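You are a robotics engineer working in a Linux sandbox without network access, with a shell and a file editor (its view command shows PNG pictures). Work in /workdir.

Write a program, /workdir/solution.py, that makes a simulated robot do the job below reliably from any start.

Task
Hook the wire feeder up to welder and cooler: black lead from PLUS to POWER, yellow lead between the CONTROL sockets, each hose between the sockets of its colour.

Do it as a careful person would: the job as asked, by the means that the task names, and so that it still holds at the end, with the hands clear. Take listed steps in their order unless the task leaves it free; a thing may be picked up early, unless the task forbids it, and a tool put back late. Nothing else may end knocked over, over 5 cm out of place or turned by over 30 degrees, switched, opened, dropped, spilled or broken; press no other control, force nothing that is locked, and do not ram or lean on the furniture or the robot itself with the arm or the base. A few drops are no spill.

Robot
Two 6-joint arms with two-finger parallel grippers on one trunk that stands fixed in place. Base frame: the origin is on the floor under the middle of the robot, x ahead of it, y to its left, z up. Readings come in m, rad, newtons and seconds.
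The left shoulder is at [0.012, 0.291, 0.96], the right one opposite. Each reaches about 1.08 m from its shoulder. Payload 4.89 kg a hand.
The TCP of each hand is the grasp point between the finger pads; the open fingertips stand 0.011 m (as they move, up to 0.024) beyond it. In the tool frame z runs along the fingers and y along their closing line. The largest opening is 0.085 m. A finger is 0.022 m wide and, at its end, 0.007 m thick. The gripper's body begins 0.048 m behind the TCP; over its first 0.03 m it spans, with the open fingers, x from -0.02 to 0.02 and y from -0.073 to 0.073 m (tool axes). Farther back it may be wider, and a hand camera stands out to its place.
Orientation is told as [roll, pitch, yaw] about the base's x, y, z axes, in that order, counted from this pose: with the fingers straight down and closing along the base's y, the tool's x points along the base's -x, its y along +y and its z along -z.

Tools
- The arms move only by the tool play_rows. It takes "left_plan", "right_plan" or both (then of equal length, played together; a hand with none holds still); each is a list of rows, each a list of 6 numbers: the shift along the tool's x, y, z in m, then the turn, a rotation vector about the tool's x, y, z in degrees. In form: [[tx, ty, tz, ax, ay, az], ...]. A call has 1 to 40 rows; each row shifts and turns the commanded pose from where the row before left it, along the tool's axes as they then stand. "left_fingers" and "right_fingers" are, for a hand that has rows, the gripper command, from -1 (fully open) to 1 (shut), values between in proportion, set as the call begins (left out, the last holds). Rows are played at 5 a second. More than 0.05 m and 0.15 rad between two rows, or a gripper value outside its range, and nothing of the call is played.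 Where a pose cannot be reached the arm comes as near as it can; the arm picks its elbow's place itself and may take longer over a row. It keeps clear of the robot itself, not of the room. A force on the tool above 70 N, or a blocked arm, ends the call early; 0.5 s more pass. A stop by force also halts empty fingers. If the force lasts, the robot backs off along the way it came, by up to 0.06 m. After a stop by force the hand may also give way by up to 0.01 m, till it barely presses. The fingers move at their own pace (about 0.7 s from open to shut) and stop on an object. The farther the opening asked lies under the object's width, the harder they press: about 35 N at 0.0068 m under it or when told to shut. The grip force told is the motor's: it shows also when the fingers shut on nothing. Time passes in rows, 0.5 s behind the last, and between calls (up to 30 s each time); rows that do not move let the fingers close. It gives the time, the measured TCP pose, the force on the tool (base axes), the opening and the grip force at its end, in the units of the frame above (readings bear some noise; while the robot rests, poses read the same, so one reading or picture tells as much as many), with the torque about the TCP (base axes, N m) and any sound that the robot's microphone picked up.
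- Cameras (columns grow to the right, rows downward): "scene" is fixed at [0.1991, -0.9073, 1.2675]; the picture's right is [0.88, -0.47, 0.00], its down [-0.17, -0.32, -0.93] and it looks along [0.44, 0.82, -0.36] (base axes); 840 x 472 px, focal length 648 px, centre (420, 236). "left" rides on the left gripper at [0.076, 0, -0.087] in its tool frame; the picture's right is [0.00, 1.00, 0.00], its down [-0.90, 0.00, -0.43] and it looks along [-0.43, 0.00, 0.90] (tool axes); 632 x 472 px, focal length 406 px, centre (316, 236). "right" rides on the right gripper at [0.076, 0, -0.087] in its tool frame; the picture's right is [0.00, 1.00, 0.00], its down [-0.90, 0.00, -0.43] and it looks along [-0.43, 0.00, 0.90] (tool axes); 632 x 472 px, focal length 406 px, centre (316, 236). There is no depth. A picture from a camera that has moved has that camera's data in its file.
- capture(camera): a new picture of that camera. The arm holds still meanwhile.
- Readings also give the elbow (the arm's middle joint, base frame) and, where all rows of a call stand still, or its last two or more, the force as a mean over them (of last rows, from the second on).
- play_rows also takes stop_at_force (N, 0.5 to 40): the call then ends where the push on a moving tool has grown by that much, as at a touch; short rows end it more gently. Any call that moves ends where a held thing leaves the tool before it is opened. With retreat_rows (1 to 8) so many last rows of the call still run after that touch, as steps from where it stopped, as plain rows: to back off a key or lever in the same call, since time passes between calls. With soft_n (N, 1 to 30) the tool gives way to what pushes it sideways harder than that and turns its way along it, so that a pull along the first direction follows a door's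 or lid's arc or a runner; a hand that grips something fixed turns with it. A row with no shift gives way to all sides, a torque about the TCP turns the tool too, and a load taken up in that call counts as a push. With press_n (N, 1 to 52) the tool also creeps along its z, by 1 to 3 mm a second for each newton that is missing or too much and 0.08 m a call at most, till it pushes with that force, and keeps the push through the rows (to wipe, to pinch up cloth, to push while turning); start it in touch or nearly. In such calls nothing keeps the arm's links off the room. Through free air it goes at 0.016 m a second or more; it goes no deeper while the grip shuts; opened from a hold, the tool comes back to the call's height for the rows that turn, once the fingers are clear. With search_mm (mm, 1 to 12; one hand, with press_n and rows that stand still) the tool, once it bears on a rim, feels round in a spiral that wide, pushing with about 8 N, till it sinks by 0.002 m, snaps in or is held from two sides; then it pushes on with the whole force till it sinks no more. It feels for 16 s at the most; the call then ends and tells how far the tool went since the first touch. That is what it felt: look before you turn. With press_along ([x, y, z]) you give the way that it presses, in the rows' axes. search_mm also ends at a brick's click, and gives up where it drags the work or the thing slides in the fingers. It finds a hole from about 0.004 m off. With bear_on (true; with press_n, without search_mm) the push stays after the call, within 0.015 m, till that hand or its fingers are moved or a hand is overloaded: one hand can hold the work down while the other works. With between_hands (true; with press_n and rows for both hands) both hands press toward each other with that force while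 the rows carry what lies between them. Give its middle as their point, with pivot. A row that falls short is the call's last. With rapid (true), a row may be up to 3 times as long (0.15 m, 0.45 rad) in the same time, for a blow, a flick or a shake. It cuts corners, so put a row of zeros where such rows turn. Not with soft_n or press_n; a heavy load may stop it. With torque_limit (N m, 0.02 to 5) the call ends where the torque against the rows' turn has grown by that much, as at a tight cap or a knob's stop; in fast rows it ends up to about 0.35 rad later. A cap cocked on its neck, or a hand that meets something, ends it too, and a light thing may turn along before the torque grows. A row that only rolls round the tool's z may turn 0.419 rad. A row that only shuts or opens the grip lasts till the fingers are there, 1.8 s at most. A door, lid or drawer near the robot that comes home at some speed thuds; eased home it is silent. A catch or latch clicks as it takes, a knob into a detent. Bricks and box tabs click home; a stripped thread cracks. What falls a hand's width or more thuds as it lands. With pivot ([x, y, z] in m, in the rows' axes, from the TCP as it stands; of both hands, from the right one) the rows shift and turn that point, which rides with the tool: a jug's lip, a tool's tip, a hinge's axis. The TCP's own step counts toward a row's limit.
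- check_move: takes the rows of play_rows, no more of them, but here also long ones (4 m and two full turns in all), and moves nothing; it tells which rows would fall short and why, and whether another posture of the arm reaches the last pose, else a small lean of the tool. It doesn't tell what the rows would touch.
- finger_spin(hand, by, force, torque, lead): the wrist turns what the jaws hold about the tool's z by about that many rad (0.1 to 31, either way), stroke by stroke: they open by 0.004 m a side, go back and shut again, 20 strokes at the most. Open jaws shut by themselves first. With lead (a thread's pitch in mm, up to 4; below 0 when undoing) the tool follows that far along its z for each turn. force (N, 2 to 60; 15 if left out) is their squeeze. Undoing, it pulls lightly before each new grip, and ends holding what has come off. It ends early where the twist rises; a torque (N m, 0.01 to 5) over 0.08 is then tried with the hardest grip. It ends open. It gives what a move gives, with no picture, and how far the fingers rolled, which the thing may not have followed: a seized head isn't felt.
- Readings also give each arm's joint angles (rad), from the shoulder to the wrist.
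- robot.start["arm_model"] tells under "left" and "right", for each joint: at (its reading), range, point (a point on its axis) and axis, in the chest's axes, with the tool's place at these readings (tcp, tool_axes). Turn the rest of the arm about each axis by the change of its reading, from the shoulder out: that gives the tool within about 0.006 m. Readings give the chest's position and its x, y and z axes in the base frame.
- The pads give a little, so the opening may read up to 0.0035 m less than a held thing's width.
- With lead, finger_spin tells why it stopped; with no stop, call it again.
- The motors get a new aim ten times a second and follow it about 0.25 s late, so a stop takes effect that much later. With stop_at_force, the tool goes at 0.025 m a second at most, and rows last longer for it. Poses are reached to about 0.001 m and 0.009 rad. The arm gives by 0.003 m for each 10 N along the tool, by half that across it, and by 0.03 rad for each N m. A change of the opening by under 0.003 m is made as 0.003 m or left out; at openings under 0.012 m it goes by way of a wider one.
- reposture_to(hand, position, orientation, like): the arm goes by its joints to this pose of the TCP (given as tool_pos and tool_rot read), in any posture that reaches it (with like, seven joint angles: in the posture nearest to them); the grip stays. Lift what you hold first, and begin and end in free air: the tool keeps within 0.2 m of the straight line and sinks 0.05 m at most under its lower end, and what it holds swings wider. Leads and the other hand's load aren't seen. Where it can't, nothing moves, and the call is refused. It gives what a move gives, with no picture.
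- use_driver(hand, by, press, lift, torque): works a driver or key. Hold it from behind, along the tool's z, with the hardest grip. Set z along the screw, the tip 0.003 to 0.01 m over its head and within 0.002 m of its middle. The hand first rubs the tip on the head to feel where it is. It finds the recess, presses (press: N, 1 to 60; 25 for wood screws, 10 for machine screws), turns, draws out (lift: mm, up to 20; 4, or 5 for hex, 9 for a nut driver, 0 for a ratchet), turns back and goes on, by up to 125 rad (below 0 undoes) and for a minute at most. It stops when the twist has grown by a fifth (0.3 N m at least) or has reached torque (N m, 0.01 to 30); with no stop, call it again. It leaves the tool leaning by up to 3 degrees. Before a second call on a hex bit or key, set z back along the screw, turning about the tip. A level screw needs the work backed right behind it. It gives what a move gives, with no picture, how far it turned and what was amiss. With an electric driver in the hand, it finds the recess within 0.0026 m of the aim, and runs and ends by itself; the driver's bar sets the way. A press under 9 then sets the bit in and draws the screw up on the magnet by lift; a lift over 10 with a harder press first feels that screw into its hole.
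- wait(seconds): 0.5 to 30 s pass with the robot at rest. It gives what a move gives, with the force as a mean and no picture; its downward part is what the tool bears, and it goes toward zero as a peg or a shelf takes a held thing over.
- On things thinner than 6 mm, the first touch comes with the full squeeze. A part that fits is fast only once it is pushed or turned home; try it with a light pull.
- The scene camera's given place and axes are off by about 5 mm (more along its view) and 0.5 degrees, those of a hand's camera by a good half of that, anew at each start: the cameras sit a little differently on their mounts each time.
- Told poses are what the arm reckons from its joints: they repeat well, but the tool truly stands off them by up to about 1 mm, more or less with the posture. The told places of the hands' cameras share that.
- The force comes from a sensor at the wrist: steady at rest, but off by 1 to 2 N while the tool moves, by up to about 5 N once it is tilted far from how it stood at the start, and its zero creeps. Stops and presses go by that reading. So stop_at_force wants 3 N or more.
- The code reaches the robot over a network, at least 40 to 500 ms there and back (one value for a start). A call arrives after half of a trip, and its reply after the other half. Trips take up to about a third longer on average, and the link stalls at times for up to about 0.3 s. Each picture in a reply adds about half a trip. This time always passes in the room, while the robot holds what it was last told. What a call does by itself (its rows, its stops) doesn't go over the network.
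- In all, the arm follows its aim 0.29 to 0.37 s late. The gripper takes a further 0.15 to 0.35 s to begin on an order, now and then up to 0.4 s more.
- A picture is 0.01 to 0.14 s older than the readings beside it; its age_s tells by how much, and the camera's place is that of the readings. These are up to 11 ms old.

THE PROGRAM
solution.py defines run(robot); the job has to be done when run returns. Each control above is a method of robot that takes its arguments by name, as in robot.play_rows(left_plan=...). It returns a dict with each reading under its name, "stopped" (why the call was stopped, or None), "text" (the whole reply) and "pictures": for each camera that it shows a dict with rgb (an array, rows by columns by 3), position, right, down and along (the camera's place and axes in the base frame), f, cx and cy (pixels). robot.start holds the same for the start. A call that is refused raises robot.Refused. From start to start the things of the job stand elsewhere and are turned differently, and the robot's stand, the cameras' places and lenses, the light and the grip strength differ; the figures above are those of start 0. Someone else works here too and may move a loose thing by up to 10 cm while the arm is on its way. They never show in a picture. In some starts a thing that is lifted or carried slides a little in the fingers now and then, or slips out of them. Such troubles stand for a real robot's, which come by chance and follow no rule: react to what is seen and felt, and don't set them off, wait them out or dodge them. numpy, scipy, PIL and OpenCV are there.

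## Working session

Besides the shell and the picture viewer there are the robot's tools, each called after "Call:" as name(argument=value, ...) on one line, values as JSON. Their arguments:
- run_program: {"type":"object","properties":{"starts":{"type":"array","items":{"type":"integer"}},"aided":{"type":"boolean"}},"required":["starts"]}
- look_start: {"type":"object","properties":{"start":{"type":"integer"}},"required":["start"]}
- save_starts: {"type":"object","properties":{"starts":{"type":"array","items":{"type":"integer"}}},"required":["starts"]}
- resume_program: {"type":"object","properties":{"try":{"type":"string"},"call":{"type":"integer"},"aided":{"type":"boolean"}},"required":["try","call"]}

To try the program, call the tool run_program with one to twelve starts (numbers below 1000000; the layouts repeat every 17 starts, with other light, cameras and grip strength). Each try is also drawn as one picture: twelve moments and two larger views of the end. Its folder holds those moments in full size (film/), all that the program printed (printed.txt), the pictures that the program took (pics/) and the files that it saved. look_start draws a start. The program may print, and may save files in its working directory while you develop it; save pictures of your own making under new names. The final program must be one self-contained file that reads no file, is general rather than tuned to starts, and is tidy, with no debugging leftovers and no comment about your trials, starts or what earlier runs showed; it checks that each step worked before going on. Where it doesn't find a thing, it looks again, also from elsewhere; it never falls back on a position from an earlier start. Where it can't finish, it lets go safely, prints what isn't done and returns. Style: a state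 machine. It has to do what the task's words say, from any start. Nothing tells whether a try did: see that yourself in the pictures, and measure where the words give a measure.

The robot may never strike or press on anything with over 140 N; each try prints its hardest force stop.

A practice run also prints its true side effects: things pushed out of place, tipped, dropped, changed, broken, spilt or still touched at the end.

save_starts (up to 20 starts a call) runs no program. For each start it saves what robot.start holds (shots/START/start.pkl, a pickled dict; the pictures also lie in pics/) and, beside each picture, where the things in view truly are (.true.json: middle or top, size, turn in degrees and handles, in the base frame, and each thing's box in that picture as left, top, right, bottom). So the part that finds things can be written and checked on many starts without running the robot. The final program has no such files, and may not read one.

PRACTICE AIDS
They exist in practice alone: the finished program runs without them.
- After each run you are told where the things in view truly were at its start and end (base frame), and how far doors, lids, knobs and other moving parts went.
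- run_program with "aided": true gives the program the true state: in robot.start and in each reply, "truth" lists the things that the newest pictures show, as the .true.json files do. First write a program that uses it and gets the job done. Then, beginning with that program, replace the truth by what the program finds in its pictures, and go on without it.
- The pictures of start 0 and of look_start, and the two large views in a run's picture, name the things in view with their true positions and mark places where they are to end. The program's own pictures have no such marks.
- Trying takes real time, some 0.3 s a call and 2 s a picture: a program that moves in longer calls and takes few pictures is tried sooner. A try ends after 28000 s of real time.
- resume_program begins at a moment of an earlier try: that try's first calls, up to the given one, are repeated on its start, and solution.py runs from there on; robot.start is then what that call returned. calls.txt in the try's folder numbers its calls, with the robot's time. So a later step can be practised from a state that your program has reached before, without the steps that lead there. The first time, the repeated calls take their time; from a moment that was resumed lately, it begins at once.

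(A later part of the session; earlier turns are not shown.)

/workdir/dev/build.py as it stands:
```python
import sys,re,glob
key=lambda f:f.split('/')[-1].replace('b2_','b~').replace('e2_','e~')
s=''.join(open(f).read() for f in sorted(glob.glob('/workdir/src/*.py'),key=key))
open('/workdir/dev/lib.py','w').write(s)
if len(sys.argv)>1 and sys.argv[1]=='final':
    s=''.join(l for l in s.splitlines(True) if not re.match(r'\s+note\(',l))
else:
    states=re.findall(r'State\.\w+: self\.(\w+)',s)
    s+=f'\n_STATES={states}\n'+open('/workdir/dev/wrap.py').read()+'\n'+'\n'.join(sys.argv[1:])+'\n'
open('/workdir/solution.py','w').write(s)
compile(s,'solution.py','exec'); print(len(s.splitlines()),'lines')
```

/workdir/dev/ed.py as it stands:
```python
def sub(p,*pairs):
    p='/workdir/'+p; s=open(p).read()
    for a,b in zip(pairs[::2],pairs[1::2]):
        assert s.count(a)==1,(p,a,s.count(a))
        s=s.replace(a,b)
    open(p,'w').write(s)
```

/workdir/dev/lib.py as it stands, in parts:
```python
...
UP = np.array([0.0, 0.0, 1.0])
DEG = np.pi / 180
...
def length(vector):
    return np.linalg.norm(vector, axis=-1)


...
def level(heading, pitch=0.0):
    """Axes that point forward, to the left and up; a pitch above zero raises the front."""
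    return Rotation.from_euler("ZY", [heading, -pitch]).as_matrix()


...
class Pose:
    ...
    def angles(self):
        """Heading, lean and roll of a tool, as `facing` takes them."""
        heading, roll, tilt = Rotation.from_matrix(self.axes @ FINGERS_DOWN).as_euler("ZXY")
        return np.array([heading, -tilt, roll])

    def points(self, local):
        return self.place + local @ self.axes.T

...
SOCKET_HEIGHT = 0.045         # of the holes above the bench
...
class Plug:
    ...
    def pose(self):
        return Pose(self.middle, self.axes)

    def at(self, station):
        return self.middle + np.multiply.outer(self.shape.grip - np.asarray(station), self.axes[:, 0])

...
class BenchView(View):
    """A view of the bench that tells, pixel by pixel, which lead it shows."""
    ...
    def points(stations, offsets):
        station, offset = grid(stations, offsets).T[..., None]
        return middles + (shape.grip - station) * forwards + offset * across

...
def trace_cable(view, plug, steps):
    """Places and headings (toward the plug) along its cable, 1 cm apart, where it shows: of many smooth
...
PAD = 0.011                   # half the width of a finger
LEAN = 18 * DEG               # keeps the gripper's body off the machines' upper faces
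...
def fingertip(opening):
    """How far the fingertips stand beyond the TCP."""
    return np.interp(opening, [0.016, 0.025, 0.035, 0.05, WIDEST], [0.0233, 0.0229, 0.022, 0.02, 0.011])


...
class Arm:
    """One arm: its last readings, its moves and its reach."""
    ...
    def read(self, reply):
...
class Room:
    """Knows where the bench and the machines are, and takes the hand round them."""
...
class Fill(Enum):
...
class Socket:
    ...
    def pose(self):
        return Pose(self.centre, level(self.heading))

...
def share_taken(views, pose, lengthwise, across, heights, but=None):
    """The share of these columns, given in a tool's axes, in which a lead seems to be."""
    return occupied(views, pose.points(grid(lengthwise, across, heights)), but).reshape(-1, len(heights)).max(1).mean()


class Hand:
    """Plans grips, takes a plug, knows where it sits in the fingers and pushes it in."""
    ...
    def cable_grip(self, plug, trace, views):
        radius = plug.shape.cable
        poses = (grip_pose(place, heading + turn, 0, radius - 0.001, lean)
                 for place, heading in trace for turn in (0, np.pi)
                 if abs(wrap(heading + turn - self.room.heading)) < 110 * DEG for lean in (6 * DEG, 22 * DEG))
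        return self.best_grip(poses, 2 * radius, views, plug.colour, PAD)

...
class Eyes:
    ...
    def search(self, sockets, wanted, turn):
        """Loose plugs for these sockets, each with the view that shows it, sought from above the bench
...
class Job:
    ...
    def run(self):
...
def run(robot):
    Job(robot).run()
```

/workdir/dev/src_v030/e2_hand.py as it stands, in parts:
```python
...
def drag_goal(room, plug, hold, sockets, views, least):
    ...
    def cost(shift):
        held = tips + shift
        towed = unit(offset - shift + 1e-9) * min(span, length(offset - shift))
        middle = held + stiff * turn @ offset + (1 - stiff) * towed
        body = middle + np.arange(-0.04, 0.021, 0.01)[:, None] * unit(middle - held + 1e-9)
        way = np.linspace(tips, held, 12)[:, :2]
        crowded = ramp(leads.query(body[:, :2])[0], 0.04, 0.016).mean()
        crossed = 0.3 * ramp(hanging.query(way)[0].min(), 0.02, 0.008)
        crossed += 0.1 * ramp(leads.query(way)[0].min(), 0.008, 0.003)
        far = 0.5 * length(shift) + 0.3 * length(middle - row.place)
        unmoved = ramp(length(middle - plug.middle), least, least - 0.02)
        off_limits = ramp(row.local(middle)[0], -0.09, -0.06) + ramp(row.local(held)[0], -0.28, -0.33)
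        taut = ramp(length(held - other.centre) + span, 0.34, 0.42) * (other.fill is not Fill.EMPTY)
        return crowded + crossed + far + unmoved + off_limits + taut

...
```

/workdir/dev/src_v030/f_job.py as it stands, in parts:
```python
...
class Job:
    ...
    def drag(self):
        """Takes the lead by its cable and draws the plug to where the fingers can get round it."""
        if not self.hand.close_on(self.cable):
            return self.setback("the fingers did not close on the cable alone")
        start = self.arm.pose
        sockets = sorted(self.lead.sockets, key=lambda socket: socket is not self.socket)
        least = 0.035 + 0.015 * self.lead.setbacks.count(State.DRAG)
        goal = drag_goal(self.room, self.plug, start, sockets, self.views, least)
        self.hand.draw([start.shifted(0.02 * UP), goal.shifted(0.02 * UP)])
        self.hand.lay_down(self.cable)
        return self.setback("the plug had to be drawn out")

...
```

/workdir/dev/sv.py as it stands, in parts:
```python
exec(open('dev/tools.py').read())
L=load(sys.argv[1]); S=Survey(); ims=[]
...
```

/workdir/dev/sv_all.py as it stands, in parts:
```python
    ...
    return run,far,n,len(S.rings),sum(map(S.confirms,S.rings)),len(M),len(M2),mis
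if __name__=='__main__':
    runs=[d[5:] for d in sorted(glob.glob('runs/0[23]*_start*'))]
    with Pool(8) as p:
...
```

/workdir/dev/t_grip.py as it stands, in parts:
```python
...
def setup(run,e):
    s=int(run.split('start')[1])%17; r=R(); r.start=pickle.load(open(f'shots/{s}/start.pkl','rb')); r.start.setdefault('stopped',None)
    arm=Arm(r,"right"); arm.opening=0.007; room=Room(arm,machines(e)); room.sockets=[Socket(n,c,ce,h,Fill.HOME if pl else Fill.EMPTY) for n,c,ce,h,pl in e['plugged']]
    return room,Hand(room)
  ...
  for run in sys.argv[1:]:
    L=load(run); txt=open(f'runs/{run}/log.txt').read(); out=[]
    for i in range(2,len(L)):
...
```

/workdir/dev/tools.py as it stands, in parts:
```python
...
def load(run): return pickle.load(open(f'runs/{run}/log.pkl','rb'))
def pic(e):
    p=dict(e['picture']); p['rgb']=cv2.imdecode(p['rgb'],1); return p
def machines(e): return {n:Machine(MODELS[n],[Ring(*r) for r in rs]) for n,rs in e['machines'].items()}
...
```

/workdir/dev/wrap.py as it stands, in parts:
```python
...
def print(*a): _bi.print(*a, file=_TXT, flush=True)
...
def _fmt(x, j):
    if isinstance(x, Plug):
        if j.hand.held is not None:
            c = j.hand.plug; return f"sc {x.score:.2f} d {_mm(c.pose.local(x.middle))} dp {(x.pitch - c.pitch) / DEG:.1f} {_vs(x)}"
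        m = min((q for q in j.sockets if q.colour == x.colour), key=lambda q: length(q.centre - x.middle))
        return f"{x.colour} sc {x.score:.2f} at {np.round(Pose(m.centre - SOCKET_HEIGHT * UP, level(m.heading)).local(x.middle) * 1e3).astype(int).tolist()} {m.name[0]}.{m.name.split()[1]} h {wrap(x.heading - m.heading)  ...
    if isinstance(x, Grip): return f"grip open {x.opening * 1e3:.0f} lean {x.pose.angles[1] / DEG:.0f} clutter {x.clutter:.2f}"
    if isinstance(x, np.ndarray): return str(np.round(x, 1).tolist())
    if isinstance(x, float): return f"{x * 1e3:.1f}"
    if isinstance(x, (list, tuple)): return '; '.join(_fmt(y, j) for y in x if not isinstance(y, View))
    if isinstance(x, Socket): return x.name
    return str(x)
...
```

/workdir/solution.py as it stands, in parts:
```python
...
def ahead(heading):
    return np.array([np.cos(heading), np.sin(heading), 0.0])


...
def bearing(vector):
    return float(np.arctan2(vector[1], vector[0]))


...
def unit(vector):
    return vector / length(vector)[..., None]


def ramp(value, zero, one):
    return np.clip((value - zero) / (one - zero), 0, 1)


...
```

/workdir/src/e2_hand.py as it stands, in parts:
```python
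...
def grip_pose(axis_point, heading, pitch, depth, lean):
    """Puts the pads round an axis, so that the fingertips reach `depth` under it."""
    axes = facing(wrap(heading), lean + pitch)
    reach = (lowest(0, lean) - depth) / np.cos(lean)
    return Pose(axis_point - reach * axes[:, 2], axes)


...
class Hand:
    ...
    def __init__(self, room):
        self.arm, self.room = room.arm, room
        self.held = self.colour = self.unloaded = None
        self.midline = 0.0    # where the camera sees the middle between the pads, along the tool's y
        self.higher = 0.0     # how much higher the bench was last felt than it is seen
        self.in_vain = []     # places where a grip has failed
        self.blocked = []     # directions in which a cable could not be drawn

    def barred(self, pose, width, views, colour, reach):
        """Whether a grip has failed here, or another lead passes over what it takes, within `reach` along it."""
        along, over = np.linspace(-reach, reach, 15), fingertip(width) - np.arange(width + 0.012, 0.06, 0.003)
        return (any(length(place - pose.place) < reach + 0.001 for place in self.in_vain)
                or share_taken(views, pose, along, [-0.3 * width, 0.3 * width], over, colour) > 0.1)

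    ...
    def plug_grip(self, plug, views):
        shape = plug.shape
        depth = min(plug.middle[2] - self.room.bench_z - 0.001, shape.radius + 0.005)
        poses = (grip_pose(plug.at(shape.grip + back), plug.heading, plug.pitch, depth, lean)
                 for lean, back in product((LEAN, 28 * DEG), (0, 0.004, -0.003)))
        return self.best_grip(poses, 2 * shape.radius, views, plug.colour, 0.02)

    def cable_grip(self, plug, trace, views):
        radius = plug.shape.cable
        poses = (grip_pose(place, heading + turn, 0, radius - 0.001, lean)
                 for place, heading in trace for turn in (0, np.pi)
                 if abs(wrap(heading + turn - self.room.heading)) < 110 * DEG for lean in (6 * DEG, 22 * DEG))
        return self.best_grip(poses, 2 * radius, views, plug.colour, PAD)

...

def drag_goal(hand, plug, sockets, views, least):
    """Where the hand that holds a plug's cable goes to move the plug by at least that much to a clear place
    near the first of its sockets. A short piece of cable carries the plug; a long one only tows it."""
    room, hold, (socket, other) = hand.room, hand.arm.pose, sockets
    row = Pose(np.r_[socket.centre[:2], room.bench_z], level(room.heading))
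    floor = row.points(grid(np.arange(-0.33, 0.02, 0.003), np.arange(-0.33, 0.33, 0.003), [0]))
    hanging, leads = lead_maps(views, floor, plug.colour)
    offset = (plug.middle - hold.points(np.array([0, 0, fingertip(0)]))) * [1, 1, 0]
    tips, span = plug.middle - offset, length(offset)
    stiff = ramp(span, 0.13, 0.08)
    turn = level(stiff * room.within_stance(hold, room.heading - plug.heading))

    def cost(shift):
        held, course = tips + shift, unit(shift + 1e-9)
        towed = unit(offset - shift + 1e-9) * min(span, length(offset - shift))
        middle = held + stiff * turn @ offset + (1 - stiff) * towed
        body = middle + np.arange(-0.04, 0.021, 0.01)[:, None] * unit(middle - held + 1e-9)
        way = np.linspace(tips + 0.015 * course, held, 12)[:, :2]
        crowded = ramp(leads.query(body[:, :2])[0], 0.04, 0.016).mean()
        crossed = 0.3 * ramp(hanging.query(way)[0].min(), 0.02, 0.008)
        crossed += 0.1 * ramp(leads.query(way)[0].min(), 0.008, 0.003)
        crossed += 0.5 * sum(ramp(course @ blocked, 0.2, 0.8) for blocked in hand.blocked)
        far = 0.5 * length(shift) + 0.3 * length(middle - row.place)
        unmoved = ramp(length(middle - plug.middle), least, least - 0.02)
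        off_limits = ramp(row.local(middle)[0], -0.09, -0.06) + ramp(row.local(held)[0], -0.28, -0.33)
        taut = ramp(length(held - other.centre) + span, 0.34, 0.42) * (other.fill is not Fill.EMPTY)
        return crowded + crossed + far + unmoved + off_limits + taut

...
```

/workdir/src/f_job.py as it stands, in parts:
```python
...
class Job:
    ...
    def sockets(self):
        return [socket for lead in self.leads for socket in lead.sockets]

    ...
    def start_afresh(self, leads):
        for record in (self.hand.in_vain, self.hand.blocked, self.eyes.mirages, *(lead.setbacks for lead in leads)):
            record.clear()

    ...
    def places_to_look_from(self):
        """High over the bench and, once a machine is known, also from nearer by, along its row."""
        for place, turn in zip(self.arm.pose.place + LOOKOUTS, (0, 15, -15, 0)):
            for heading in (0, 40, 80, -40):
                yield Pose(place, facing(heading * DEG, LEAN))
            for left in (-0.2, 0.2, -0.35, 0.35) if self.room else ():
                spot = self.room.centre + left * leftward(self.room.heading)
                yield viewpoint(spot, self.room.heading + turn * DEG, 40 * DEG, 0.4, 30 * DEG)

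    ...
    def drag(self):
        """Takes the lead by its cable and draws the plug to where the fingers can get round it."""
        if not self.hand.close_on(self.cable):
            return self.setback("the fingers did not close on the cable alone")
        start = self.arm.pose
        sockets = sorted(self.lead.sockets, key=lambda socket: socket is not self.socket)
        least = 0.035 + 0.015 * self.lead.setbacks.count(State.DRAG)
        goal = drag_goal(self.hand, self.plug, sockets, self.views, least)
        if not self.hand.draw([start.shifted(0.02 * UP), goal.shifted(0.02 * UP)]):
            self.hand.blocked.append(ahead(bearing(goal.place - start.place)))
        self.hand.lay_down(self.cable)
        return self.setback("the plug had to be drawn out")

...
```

```bash
cd /workdir && cat > dev/t_cable.py <<'E'
exec(open('dev/tools.py').read())
import re
from multiprocessing import Pool
class R: pass
def setup(run,e):
    s=int(run.split('start')[1])%17; r=R(); r.start=pickle.load(open(f'shots/{s}/start.pkl','rb')); r.start.setdefault('stopped',None)
    arm=Arm(r,"right"); arm.opening=0.085; M=machines(e); room=Room(arm,M); S=[]
    for n,c,p,h,f in e['plugged']:
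        m=M[n.split()[0]]; S.append(Socket(n,c,m,int(np.argmin([length(q.centre-p) for q in m.rings])),Fill.HOME if f else Fill.EMPTY))
    room.sockets=S
    return room,Hand(room)
def cases(run):
    L=load(run); txt=open(f'runs/{run}/log.txt').read()
    for i in range(4,len(L)):
        if L[i]['state']=='follow' and L[i-1]['state']=='follow' and L[i-2]['state']=='find':
            e=L[i]; m=re.search(rf"\[{L[i-2]['n']}\] likeness \S+ (\w+) sc \S+ at \[(.*?)\] (\w)\.(\w+) h (\S+) p (\S+)",txt)
            after=txt[txt.index(f"[{e['n']}] cable"):].split('search')[0]
            if not m: continue
            room,hand=setup(run,e); s=[q for q in room.sockets if q.name[0]==m[3] and q.name.endswith(m[4])][0]
            plug=Plug(m[1],Pose(s.centre-SOCKET_HEIGHT*UP,level(s.heading)).points(np.array(eval(m[2]))/1e3),s.heading+float(m[5])*DEG,float(m[6])*DEG)
            solids=[b.corners for b in room.boxes]
            V=lambda e,x=[]:BenchView(pic(e),Pose(*e['mount']),e['bench'],solids+[b.corners for b in x])
            views=[V(L[i-4],room.plug_boxes)]+[V(q) for q in L[i-3:i+1]]
            op=re.search(r'opening (\S+)',after); st=re.search(r'follow -> (\w+)',after); t=re.search(r'touch \w+ (\S+)',after)
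            res=f"{st[1][:5]} t{t and t[1]} o{op and op[1]}{' STOP' if 'stop: stopped' in after else ''}{' blocked' if 'blocked' in after else ''}"
            yield e,room,hand,plug,views,re.match(r'\S+ cable (.*)',after)[1].replace('grip open ','').replace('lean ','').replace('clutter ',''),res
def one(run):
    out=[]
    for e,room,hand,plug,views,old,res in cases(run):
        g=hand.cable_grip(plug,trace_cable(views[-1],plug,20),views)
        if g is None: out.append(f"{run[:3]}:{run[9:]}:{e['n']} None | {old} | {res}"); continue
        w=g.width; over=fingertip(w)-np.arange(w+0.009,0.06,0.003)
        sh=[share_taken(views,g.pose,np.linspace(-PAD,PAD,15),[y*1e-3],over,plug.colour) for y in (-8,-6,-4,-2,2,4,6,8)]
        out.append(f"{run[:3]}:{run[9:]}:{e['n']} {plug.colour[0]} {g.opening*1e3:.0f} {g.pose.angles[1]/DEG:.0f} {g.clutter:.2f} {length(g.pose.place-plug.middle)*1e3:.0f} {''.join(str(min(9,int(s*10))) for s in sh)} | {old} | {res}")
    return out
if __name__=='__main__':
    runs=[d[5:] for d in sorted(glob.glob('runs/0[23]*_start*')) if d[5:8] in ('020','023','024','030','031')]
    with Pool(2) as p:
        for r in p.imap(one,runs):
            for l in r: print(l,flush=True)
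E
OMP_NUM_THREADS=1 timeout 570 python3 dev/t_cable.py > view/cable0.txt; cat view/cable0.txt | cut -c1-110
```

```text
020:54:204 r 13 22 0.01 51 00000000 | 16 22 0.01 52.9 | SLIDE t-0.6 o16.0
020:58:169 y 18 6 0.00 45 00000000 | 18 6 0.00 47.1 | SLIDE t-1.2 o18.9
020:58:215 r 19 22 0.00 54 00000000 | 13 22 0.02 50.4 | SLIDE t-1.0 o16.1 STOP
020:58:319 b 13 6 0.03 147 00000000 | 13 6 0.01 148.5 | DRAG t-1.0 o5.6 STOP
020:58:350 b 19 6 0.00 177 00000000 | 13 6 0.03 45.7 | DRAG t-0.8 o5.6
020:59:202 r 19 22 0.00 51 00000000 | 19 22 0.00 52.9 | DRAG t-1.1 o6.0
020:59:320 b 16 6 0.00 43 00000000 | 16 6 0.03 45.8 | SLIDE t-1.1 o16.0
020:59:370 b 13 6 0.18 150 00000000 | 13 22 0.20 149.2 | CHOOS t4.2 oNone
020:61:130 y 18 22 0.01 71 00000095 | 18 22 0.01 73.6 | DRAG t-0.9 o6.4 STOP
020:61:178 y 18 22 0.00 155 00000000 | 18 22 0.01 150.6 | DRAG t-1.1 o4.8 STOP
020:61:209 y 18 6 0.00 46 00000000 | 18 6 0.00 47.0 | SLIDE t-0.9 o18.9
020:61:255 y 18 6 0.00 42 00000000 | 18 6 0.00 44.8 | SLIDE t-0.9 o19.2 STOP
020:61:460 b 19 6 0.00 139 00000000 | 13 6 0.02 132.2 | DRAG t-0.8 o6.0
020:61:489 b 19 6 0.02 43 00000000 | 19 6 0.00 45.8 | SLIDE t-0.9 o16.0
020:62:413 b 19 6 0.00 44 00000000 | 19 6 0.00 45.8 | SLIDE t-1.1 o15.6
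020:63:312 b 19 22 0.00 151 00000000 | 19 6 0.02 147.6 | DRAG t-1.1 o5.6
020:63:341 b 19 22 0.00 51 00000000 | 13 6 0.02 45.8 | DRAG t-1.0 o6.1
020:63:408 b 19 22 0.00 80 00000000 | 13 22 0.03 71.9 | SLIDE t-1.2 o15.7
020:64:223 y 18 22 0.01 52 00000000 | 18 22 0.00 54.4 | DRAG t-0.7 o5.0
020:65:173 y 18 6 0.00 44 00000000 | 18 6 0.00 47.2 | DRAG t-0.1 o4.8
020:66:163 y 18 6 0.00 44 00000000 | 18 6 0.00 47.2 | DRAG t-0.9 o5.0
020:66:192 y 18 22 0.03 79 00000000 | 18 22 0.00 81.2 | SLIDE t-0.8 o5.3
020:66:222 y 18 22 0.03 71 00000000 | 18 6 0.00 75.5 | DRAG t-0.9 o5.6
020:66:251 y 18 6 0.00 44 00000000 | 18 6 0.00 47.1 | DRAG t-0.7 o5.0
020:66:280 y 18 6 0.00 44 00000000 | 18 6 0.00 47.1 | DRAG t-0.7 o5.0
020:66:460 b 19 22 0.00 60 00000000 | 19 22 0.00 62.3 | DRAG t-0.8 o5.9
023:75:164 y 18 22 0.02 52 00000000 | 15 22 0.00 52.1 | SLIDE t-0.7 o18.7
023:75:211 r 19 22 0.00 62 00000000 | 19 22 0.00 62.3 | SLIDE t-0.5 o16.1 STOP
023:75:303 b 19 6 0.00 185 00000000 | 19 6 0.00 185.1 | DRAG t-0.6 o6.0
023:75:334 b 13 22 0.02 60 00000000 | 13 22 0.01 60.1 | SLIDE t-0.6 o6.5
023:75:365 b 19 22 0.00 68 00000000 | 13 6 0.02 60.4 | DRAG t-0.8 o6.0
023:76:203 r 19 22 0.00 51 00000000 | 19 22 0.00 51.1 | DRAG t-1.1 o6.0
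023:76:316 b 19 22 0.02 184 00000000 | 19 22 0.01 184.4 | DRAG t-1.2 o6.0
023:76:347 b 16 22 0.02 125 00000000 | 16 22 0.02 125.2 | DRAG t-1.3 o5.2
023:76:403 b 19 6 0.00 44 00000000 | 19 6 0.00 43.9 | DRAG t-1.1 o6.0
023:76:509 b 13 6 0.02 43 00000000 | 13 6 0.02 43.7 | SLIDE t-1.0 o15.6
023:77:322 b 19 6 0.00 178 00000000 | 19 6 0.00 177.7 | DRAG t-0.9 o6.0
023:78:128 y 18 22 0.00 71 00000691 | 18 22 0.00 70.8 | DRAG t-0.9 o6.5 STOP
023:78:177 y 18 6 0.00 150 00000000 | 18 6 0.00 149.7 | DRAG t-0.6 o4.9
023:80:319 b 19 22 0.00 152 00000000 | 19 22 0.00 151.8 | DRAG t-0.5 o5.9
023:80:350 b 13 6 0.02 43 00000000 | 16 6 0.02 43.7 | SLIDE t-0.3 o16.0
023:80:425 b 19 6 0.00 44 00000000 | 19 6 0.00 44.6 | SLIDE t-0.3 o15.7
023:81:170 y 18 22 0.00 52 00000000 | 18 22 0.00 51.7 | SLIDE t-0.7 o18.6
023:82:168 y 18 6 0.00 44 00000000 | 18 6 0.00 44.0 | DRAG t-1.0 o5.3
023:83:48 b 20 6 0.00 50 00000000 | 20 6 0.00 49.8 | SLIDE t-0.8 o20.7
023:83:174 y 18 6 0.00 44 00000000 | 18 6 0.00 44.0 | DRAG t-0.9 o5.1
024:100:164 y 18 6 0.00 44 00000000 | 18 6 0.00 44.1 | DRAG t-0.4 o4.9
024:109:172 y 18 22 0.00 52 00000000 | 15 22 0.00 52.2 | SLIDE t-1.3 o18.7
024:109:220 r 19 6 0.01 56 00000000 | 19 6 0.01 55.5 | SLIDE t-1.1 o16.0
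024:109:312 b 19 6 0.00 185 00000000 | 19 6 0.00 184.9 | DRAG t-1.1 o5.5
024:109:343 b 19 6 0.01 49 00000000 | 19 6 0.01 49.4 | SLIDE t-0.9 o5.9
024:109:373 b 13 6 0.02 59 00000000 | 19 6 0.03 59.1 | DRAG t-1.0 o5.9
024:110:229 r 19 22 0.00 51 00000000 | 19 22 0.00 51.2 | DRAG t-1.6 o6.0
024:110:343 b 13 6 0.02 43 00000000 | 13 6 0.02 43.6 | SLIDE t-1.3 o16.0 STOP
024:110:395 b 13 6 0.52 44 00000000 | 13 6 0.52 43.8 | CHOOS t35.3 oNone
024:110:417 b 13 6 0.45 53 00000000 | 19 22 0.39 99.1 | DRAG t-1.6 o6.4 STOP
024:110:463 b 19 22 0.44 147 72100000 | 19 22 0.38 99.0 | CHOOS t5.6 oNone
024:110:488 b 19 22 0.46 156 52100000 | 19 22 0.37 156.9 | DRAG t-1.5 o6.4 STOP
024:110:525 b 19 22 0.42 175 74100000 | 19 22 0.38 175.0 | DRAG t-1.4 o6.4 STOP
024:110:558 b 13 6 0.38 140 00000000 | 13 6 0.38 140.5 | CHOOS t4.4 oNone
024:110:583 b 13 6 0.16 150 00000000 | 13 22 0.23 156.8 | CHOOS t4.5 oNone
024:112:126 y 18 22 0.00 71 00000392 | 18 22 0.02 70.7 | DRAG t-0.6 o6.4 STOP
024:92:165 y 18 6 0.00 45 00000000 | 18 6 0.00 45.0 | SLIDE t-1.0 o18.8
024:92:406 b 19 22 0.00 159 00000000 | 19 22 0.00 158.5 | DRAG t-0.7 o5.6
024:92:437 b 13 6 0.02 44 00000000 | 16 6 0.03 43.9 | DRAG t-0.9 o6.0
024:93:211 r 19 22 0.00 51 00000000 | 19 22 0.00 51.2 | DRAG t-0.4 o6.1
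024:93:329 b 16 6 0.01 43 00000000 | 16 6 0.00 43.7 | SLIDE t-0.4 o16.0
024:93:380 b 19 22 0.59 89 30000000 | 19 22 0.56 89.2 | CHOOS t10.3 oNone
024:93:403 b 19 22 0.55 156 52000000 | 19 22 0.57 156.5 | CHOOS t5.5 oNone
024:93:460 b 19 22 0.57 157 52000000 | 19 22 0.62 79.4 | CHOOS t7.8 oNone
024:93:485 b 13 6 0.26 150 00000000 | 13 22 0.30 147.4 | DRAG t-0.2 o6.1 STOP
024:94:292 b 19 6 0.02 92 00000000 | 19 6 0.03 91.9 | DRAG t-0.6 o6.4 STOP
024:94:324 b 19 22 0.00 144 00000000 | 19 22 0.00 143.8 | DRAG t-0.5 o6.1
024:95:128 y 18 22 0.01 71 00000097 | 18 22 0.01 70.7 | DRAG t-0.6 o6.5 STOP
024:95:178 y 18 6 0.00 150 00000000 | 18 6 0.00 149.6 | DRAG t-0.9 o4.8
024:95:378 b 19 6 0.01 44 00000000 | 19 6 0.01 43.7 | SLIDE t-0.7 o16.0 STOP
024:95:417 b 19 6 0.00 43 00000000 | 19 6 0.00 43.7 | DRAG t-0.8 o6.0 STOP
024:95:448 b 19 22 0.00 79 00000000 | 19 22 0.00 79.2 | SLIDE t-0.9 o6.5
024:95:483 b 16 6 0.02 43 00000000 | 16 6 0.01 43.7 | DRAG t-0.8 o6.0 STOP
024:95:518 b 19 6 0.03 43 00000000 | 19 6 0.02 43.6 | DRAG t-0.6 o6.0
024:96:399 b 19 6 0.00 44 00000000 | 19 6 0.00 44.1 | SLIDE t-0.5 o15.5
024:97:289 b 19 22 0.00 151 00000000 | 19 22 0.00 151.0 | DRAG t-0.9 o6.0
024:97:318 b 19 6 0.00 44 00000000 | 19 6 0.00 43.7 | SLIDE t-0.8 o16.1
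024:98:216 y 18 22 0.00 52 00000000 | 18 22 0.00 51.6 | DRAG t-0.7 o5.1
030:113:361 b 19 6 0.00 44 00000000 | 19 6 0.00 44.1 | SLIDE t-0.7 o15.6
030:115:190 y 18 6 0.00 45 00000000 | 18 6 0.01 44.4 | SLIDE t-1.2 o18.9
030:117:56 b 20 6 0.00 49 00000000 | 20 6 0.00 49.6 | SLIDE t0.2 o20.7
030:117:196 y 18 6 0.00 44 00000000 | 18 6 0.00 43.9 | DRAG t0.4 o4.8
030:117:664 b 19 22 0.00 70 00000000 | 19 22 0.00 70.0 | SLIDE t0.4 o15.6
030:117:706 b 19 22 0.00 68 00000000 | 19 22 0.00 67.8 | SLIDE t0.4 o6.0
030:117:830 y 18 6 0.44 36 00001233 | 12 6 0.44 36.5 | CHOOS t10.7 oNone
030:117:857 y 18 22 0.26 189 00000000 | 18 22 0.27 73.9 | SLIDE t0.5 o4.5
030:120:209 r 19 22 0.02 58 00000000 | 19 22 0.01 57.6 | SLIDE t-0.7 o15.7 STOP
030:122:228 r 13 22 0.02 50 00000000 | 16 22 0.02 50.8 | SLIDE t-0.9 o16.1
030:126:170 y 12 6 0.02 45 00000000 | 18 22 0.00 52.2 | SLIDE t-0.4 o18.5
030:126:220 r 19 22 0.00 54 00000000 | 19 22 0.00 54.2 | SLIDE t-0.1 o16.0
030:126:308 b 19 6 0.00 180 00000000 | 19 6 0.00 179.2 | DRAG t-0.1 o5.5
030:126:379 b 19 22 0.00 89 00000000 | 19 22 0.00 89.5 | SLIDE t-0.6 o15.5
030:127:329 r 16 22 0.03 51 00000000 | 16 22 0.02 51.4 | DRAG t-1.4 o6.0
030:128:339 b 16 6 0.01 111 00000000 | 16 6 0.01 111.3 | DRAG t-0.2 o5.9
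030:129:126 y 18 22 0.01 71 00000492 | 18 22 0.02 70.7 | DRAG t-0.9 o6.4 STOP
030:129:157 y 18 6 0.03 73 00000182 | 18 22 0.00 80.5 | DRAG t-0.7 o6.8 STOP
030:129:186 y 18 22 0.02 71 00000194 | 18 22 0.02 70.7 | DRAG t-0.9 o6.4 STOP
030:129:273 y 18 22 0.00 154 00000000 | 18 22 0.00 153.9 | DRAG t-0.9 o4.8
030:129:308 y 12 22 0.02 51 00000000 | 12 22 0.01 60.7 | CHOOS t18.9 oNone
030:129:330 y 12 6 0.02 44 00000000 | 12 6 0.03 43.9 | CHOOS t34.9 oNone
030:129:378 y 12 6 0.01 52 00000000 | 12 6 0.00 70.9 | DRAG t-0.9 o5.6
030:131:290 b 19 22 0.00 151 00000000 | 19 22 0.00 150.7 | DRAG t-0.8 o6.1
030:131:321 b 13 6 0.01 43 00000000 | 16 6 0.02 43.8 | SLIDE t-0.8 o16.0
030:143:164 y 18 6 0.00 45 00000000 | 18 6 0.00 45.0 | SLIDE t-1.2 o18.9
030:143:296 b 19 6 0.00 178 00000000 | 19 6 0.01 178.5 | DRAG t-1.2 o6.1
030:143:327 b 19 6 0.01 50 00000000 | 19 6 0.00 50.0 | SLIDE t-1.1 o6.1
030:143:357 b 19 6 0.00 59 00000000 | 19 6 0.00 59.3 | DRAG t-1.0 o6.1
030:144:295 r 13 22 0.02 51 00000000 | 16 22 0.02 51.4 | DRAG t-0.7 o6.0
031:129:15 y 18 22 0.01 71 00000094 | 18 22 0.00 70.7 | CHOOS t6.9 oNone
031:129:36 y 18 22 0.00 71 00000640 | 18 6 0.00 82.8 | DRAG t-1.0 o6.4 STOP
031:129:67 y 18 22 0.03 61 00000283 | 18 22 0.00 155.7 | DRAG t-1.2 o4.4
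```

```bash
cd /workdir && python3 - <<'E'
exec(open('dev/ed.py').read())
sub('src/e2_hand.py',
"        crossed += 0.5 * sum(ramp(course @ blocked, 0.2, 0.8) for blocked in hand.blocked)\n","",
"        self.blocked = []     # directions in which a cable could not be drawn\n","",
'''def drag_goal(hand, plug, sockets, views, least):
    """Where the hand that holds a plug's cable goes to move the plug by at least that much to a clear place
    near the first of its sockets. A short piece of cable carries the plug; a long one only tows it."""
    room, hold, (socket, other) = hand.room, hand.arm.pose, sockets
''','''def drag_goal(room, plug, sockets, views, least):
    """Where the hand that holds a plug's cable goes to move the plug by at least that much to a clear place
    near the first of its sockets. A short piece of cable carries the plug; a long one only tows it."""
    hold, (socket, other) = room.arm.pose, sockets
''',
"        held, course = tips + shift, unit(shift + 1e-9)\n","        held = tips + shift\n",
"tips + 0.015 * course, held","tips + 0.015 * unit(shift + 1e-9), held",
'''        """Whether a grip has failed here, or another lead passes over what it takes, within `reach` along it."""''',
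'''        """Whether a grip has failed here, or another lead would get between the fingers, within `reach` along them."""''',
"[-0.3 * width, 0.3 * width], over","[-0.006, 0, 0.006], over")
sub('src/f_job.py',
"self.hand.in_vain, self.hand.blocked, ","self.hand.in_vain, ",
"drag_goal(self.hand, ","drag_goal(self.room, ",
"            self.hand.blocked.append(ahead(bearing(goal.place - start.place)))\n","            self.hand.in_vain.append(self.cable.pose.place)\n")
E
python3 dev/build.py final && python3 dev/lint.py solution.py; awk 'length>120' solution.py; OMP_NUM_THREADS=1 timeout 570 python3 dev/t_cable.py > view/cable1.txt; diff view/cable0.txt view/cable1.txt | grep '^>' | cut -c1-110
```

```text
1819 lines
undefined set()
once ['__matmul__']
stored never read set()
> 020:61:130 y 18 6 0.02 149 00000000 | 18 22 0.01 73.6 | DRAG t-0.9 o6.4 STOP
> 023:78:128 y 18 6 0.00 150 00000000 | 18 22 0.00 70.8 | DRAG t-0.9 o6.5 STOP
> 024:110:525 b 19 22 0.59 166 41000000 | 19 22 0.38 175.0 | DRAG t-1.4 o6.4 STOP
> 024:112:126 y 18 6 0.02 149 00000000 | 18 22 0.02 70.7 | DRAG t-0.6 o6.4 STOP
> 024:95:128 y 18 22 0.00 155 00000000 | 18 22 0.01 70.7 | DRAG t-0.6 o6.5 STOP
> 030:117:830 y 18 22 0.45 186 00000000 | 12 6 0.44 36.5 | CHOOS t10.7 oNone
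> 030:129:126 y 18 6 0.01 150 00000000 | 18 22 0.02 70.7 | DRAG t-0.9 o6.4 STOP
> 030:129:157 y 18 22 0.00 156 00000000 | 18 22 0.00 80.5 | DRAG t-0.7 o6.8 STOP
> 030:129:186 y 18 22 0.00 156 00000000 | 18 22 0.02 70.7 | DRAG t-0.9 o6.4 STOP
> 031:129:15 y 18 6 0.02 149 00000000 | 18 22 0.00 70.7 | CHOOS t6.9 oNone
> 031:129:36 y 18 6 0.02 149 00000000 | 18 6 0.00 82.8 | DRAG t-1.0 o6.4 STOP
> 031:129:67 y 18 22 0.00 81 00001900 | 18 22 0.00 155.7 | DRAG t-1.2 o4.4
```

```bash
cd /workdir && sed -i 's/\[-0.006, 0, 0.006\], over/np.linspace(-0.007, 0.007, 8), over/' src/e2_hand.py && cat > dev/t_pg.py <<'E'
__name__='x'; exec(open('dev/t_cable.py').read())
def one(run):
    L=load(run); txt=open(f'runs/{run}/log.txt').read(); out=[]; n=0
    for i in range(2,len(L)):
        e=L[i]; m=re.search(rf"\[{e['n']}\] likeness \S+ (\w+) sc \S+ at \[(.*?)\] (\w)\.(\w+) h (\S+) p (\S+).*\n.*plug_grip (.*)\n((?:.*\n){{0,9}})",txt)
        if not m or m[1]=='black': continue
        room,hand=setup(run,e); s=[q for q in room.sockets if q.name[0]==m[3] and q.name.endswith(m[4])][0]
        plug=Plug(m[1],Pose(s.centre-SOCKET_HEIGHT*UP,level(s.heading)).points(np.array(eval(m[2]))/1e3),s.heading+float(m[5])*DEG,float(m[6])*DEG)
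        solids=[b.corners for b in room.boxes]
        V=lambda e,x=[]:BenchView(pic(e),Pose(*e['mount']),e['bench'],solids+[b.corners for b in x])
        views=[V(L[i-2],room.plug_boxes),V(L[i-1]),V(e)]; sh=plug.shape; w=2*sh.radius; n+=1
        pose=grip_pose(plug.at(sh.grip),plug.heading,plug.pitch,min(plug.middle[2]-room.bench_z-0.001,sh.radius+0.005),LEAN)
        over=fingertip(w)-np.arange(w+0.012,0.06,0.003); al=np.linspace(-.02,.02,15)
        a,b=(share_taken(views,pose,al,ac,over,plug.colour) for ac in ([-.3*w,.3*w],np.linspace(-.007,.007,8)))
        if (a>0.1)!=(b>0.1): out.append(f"{run[:3]}:{run[9:]}:{e['n']} {a:.2f} {b:.2f} | {m[7][10:]} | {' '.join(re.findall(r'-> (....)',m[8]))}")
    return n,out
runs=[d[5:] for d in sorted(glob.glob('runs/0[23]*_start*')) if d[5:8] in ('023','024','030')]
with Pool(2) as p:
    N=0
    for n,r in p.imap(one,runs):
        N+=n
        for l in r: print(l,flush=True)
print(N)
E
sed -i "s/^__name__='x'; exec(open('dev\/t_cable.py').read())/exec(open('dev\/t_cable.py').read().split('if __name__')[0])/" dev/t_pg.py; OMP_NUM_THREADS=1 timeout 570 python3 dev/t_pg.py
```

```text
023:77:318 0.06 0.17 | 28 lean 28 clutter 1.00 | FOLL DRAG CHOO
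024:95:479 0.09 0.12 | 22 lean 28 clutter 1.41 | FOLL DRAG
024:97:285 0.02 0.14 | 28 lean 12 clutter 0.16 | FOLL DRAG CHOO
030:113:357 0.08 0.11 | 22 lean 28 clutter 0.18 | FOLL SLID GRIP CARR
030:126:216 0.09 0.13 | 28 lean 27 clutter 0.72 | FOLL SLID GRIP CARR
030:126:304 0.09 0.13 | 28 lean 28 clutter 2.00 | FOLL DRAG CHOO
030:128:335 0.09 0.11 | 28 lean 18 clutter 1.00 | FOLL DRAG CHOO
030:131:286 0.04 0.12 | 28 lean 21 clutter 0.14 | FOLL DRAG CHOO
311
```

```bash
cd /workdir && python3 - <<'E'
exec(open('dev/ed.py').read())
sub('src/e2_hand.py',
'''        """Whether a grip has failed here, or another lead would get between the fingers, within `reach` along them."""
        along, over = np.linspace(-reach, reach, 15), fingertip(width) - np.arange(width + 0.012, 0.06, 0.003)
        return (any(length(place - pose.place) < reach + 0.001 for place in self.in_vain)
                or share_taken(views, pose, along, np.linspace(-0.007, 0.007, 8), over, colour) > 0.1)
''','''        """Whether a grip has failed here, or another lead passes over what it takes, within `reach` (along, across)."""
        along, across = (np.linspace(-half, half, count) for half, count in zip(reach, (15, 8)))
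        over = fingertip(width) - np.arange(width + 0.012, 0.06, 0.003)
        return (any(length(place - pose.place) < reach[0] + 0.001 for place in self.in_vain)
                or share_taken(views, pose, along, across, over, colour) > 0.1)
''',
"views, plug.colour, 0.02)","views, plug.colour, (0.02, 0.005))",
"views, plug.colour, PAD)","views, plug.colour, (PAD, 0.007))")
E
python3 dev/build.py final && python3 dev/lint.py solution.py; awk 'length>120' solution.py; python3 dev/build.py; rm -rf dev/src_v033; cp -r src dev/src_v033; python3 -c "
print([(s,s%17) for s in (114,116,118,119,121,123,124,125,130,132,133,134,135,136,137,138,139,140,141,142,145,146,147,148,149,150,151,163)])"
```

```text
1820 lines
undefined set()
once ['__matmul__']
stored never read set()
1918 lines
[(114, 12), (116, 14), (118, 16), (119, 0), (121, 2), (123, 4), (124, 5), (125, 6), (130, 11), (132, 13), (133, 14), (134, 15), (135, 16), (136, 0), (137, 1), (138, 2), (139, 3), (140, 4), (141, 5), (142, 6), (145, 9), (146, 10), (147, 11), (148, 12), (149, 13), (150, 14), (151, 15), (163, 10)]
```

```bash
cd /workdir && python3 dev/build.py '
_fr = find_rings
def find_rings(view): return [r for r in _fr(view) if r.colour != "red" or view.depth(r.centre) < 0.46]
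_cf = Survey.confirms; _first = []
def _c(s, r):
    if not _first: _first.append(s)
    return _cf(s, r) and not (s is _first[0] and r.colour == "blue")
Survey.confirms = _c
Job.choose = lambda j: State.FINISH
_go = Eyes.go_to
def _g(e, poses):
    r = _go(e, poses)
    if _S["state"] == "survey": print("  go", r, e.arm.pose.place, np.round(e.arm.pose.angles / DEG), list(e.room.machines))
    return r
Eyes.go_to = _g
'
```

```text
1933 lines
```

Call:
resume_program(try="030_start115", call=1)

```text
start 115: the program ran to its end; ended at 168 s after 95 calls; force stops 0; side effects: none; picture: runs/033_start115/film.png
truly, at the start (base frame, m): black lead middle [0.456, -0.057, 0.746]; black plug middle [0.466, 0.07, 0.75], turned -33.0 degrees; black plug middle [0.567, 0.005, 0.75], turned -33.0 degrees; yellow lead middle [0.56, -0.16, 0.744]; yellow plug middle [0.621, -0.05, 0.749], turned -57.0 degrees; yellow plug middle [0.686, -0.151, 0.749], turned -57.0 degrees; blue hose middle [0.705, -0.316, 0.745]; blue plug middle [0.735, -0.191, 0.748], turned -41.0 degrees; blue plug middle [0.824, -0.272, 0.748], turned -41.0 degrees; red hose middle [0.743, -0.352, 0.747]; red plug middle [0.794, -0.234, 0.748], turned -50.0 degrees; red plug middle [0.863, -0.325, 0.748], turned -47.0 degrees; welder middle [0.704, 0.197, 0.891], turned -30.0 degrees
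truly, at the end (base frame, m): black lead middle [0.456, -0.057, 0.746]; black plug middle [0.466, 0.07, 0.75], turned -33.0 degrees; black plug middle [0.567, 0.005, 0.75], turned -33.0 degrees; yellow lead middle [0.56, -0.16, 0.744]; yellow plug middle [0.621, -0.05, 0.749], turned -57.0 degrees; yellow plug middle [0.686, -0.151, 0.749], turned -57.0 degrees; blue hose middle [0.705, -0.316, 0.745]; blue plug middle [0.735, -0.191, 0.748], turned -41.0 degrees; blue plug middle [0.824, -0.272, 0.748], turned -41.0 degrees; red hose middle [0.743, -0.352, 0.747]; red plug middle [0.794, -0.234, 0.748], turned -50.0 degrees; red plug middle [0.863, -0.325, 0.748], turned -47.0 degrees; welder middle [0.704, 0.197, 0.891], turned -30.0 degrees; wire feeder middle [0.884, 0.0, 0.808], turned -43.0 degrees
RESULT ['feeder POWER', 'welder PLUS', 'welder CONTROL', 'feeder CONTROL', 'feeder OUT', 'cooler RETURN', 'feeder IN', 'cooler SUPPLY']  rounds 0 clock 168
```

```bash
cd /workdir && cut -c1-200 runs/033_start115/log.txt | head -50
```

```text
  go True [ 0.4605 -0.3201  1.1856] [80. 18. -0.] ['welder']
  go True [ 0.4606 -0.3198  1.1858] [-40.  18.  -0.] ['welder']
  go True [ 0.7146 -0.1926  1.0059] [61. 30.  0.] ['welder']
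  go True [ 0.4358 -0.0475  1.0028] [54. 30. -0.] ['feeder', 'welder']
  go True [ 0.8767 -0.377   1.0024] [53. 30.  0.] ['feeder', 'welder']
[17] t=34 survey -> STUDY
[53] t=90 study -> SURVEY
   mount [-1.3, 2.8, -4.6] [-0.01 -0.16 -0.02] bench 741.3 [('feeder', 47.4, [1.3, 1.3, 1.3, 1.3]), ('welder', 59.5, [1.3, 1.4, 1.4]), ('cooler', 45.8, [1.3, 1.5])]
  go True [ 0.3955 -0.0275  1.0063] [51. 30.  0.] ['feeder', 'welder', 'cooler']
  go True [ 0.4599 -0.1195  1.1864] [ 0. 18.  0.] ['welder']
  go True [ 0.4608 -0.1202  1.1859] [40. 18.  0.] ['welder']
  go True [ 0.4602 -0.1194  1.1859] [80. 18.  0.] ['welder']
  go True [ 0.4602 -0.1195  1.1857] [-40.  18.   0.] ['welder']
  go True [ 0.7567 -0.2111  1.0046] [75. 30. -0.] ['welder']
  go True [ 0.4811 -0.073   1.0057] [69. 30.  0.] ['feeder', 'welder']
  go True [ 0.9224 -0.4022  1.0033] [69. 30.  0.] ['feeder', 'welder']
[69] t=124 survey -> STUDY
[93] t=163 study -> CHOOSE
   mount [-1.6, 2.6, -4.4] [-0.02 -0.12 -0.02] bench 741.2 [('feeder', 47.4, [1.1, 1.2, 1.2, 1.2]), ('welder', 59.6, [1.2, 1.2, 1.2]), ('cooler', 45.9, [1.1, 1.2])]
Not done: black lead at feeder POWER.
Not done: black lead at welder PLUS.
Not done: yellow lead at welder CONTROL.
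Not done: yellow lead at feeder CONTROL.
Not done: red hose at feeder OUT.
Not done: red hose at cooler RETURN.
Not done: blue hose at feeder IN.
Not done: blue hose at cooler SUPPLY.
[95] t=168 finish -> DONE
```

```bash
cd /workdir && sed -i 's/for left in (-0.2, 0.2, -0.35, 0.35)/for left in (-0.18, 0.18, -0.25, 0.25)/' src/f_job.py && python3 dev/build.py; rm -rf dev/src_v034; cp -r src dev/src_v034
```

```text
1918 lines
```

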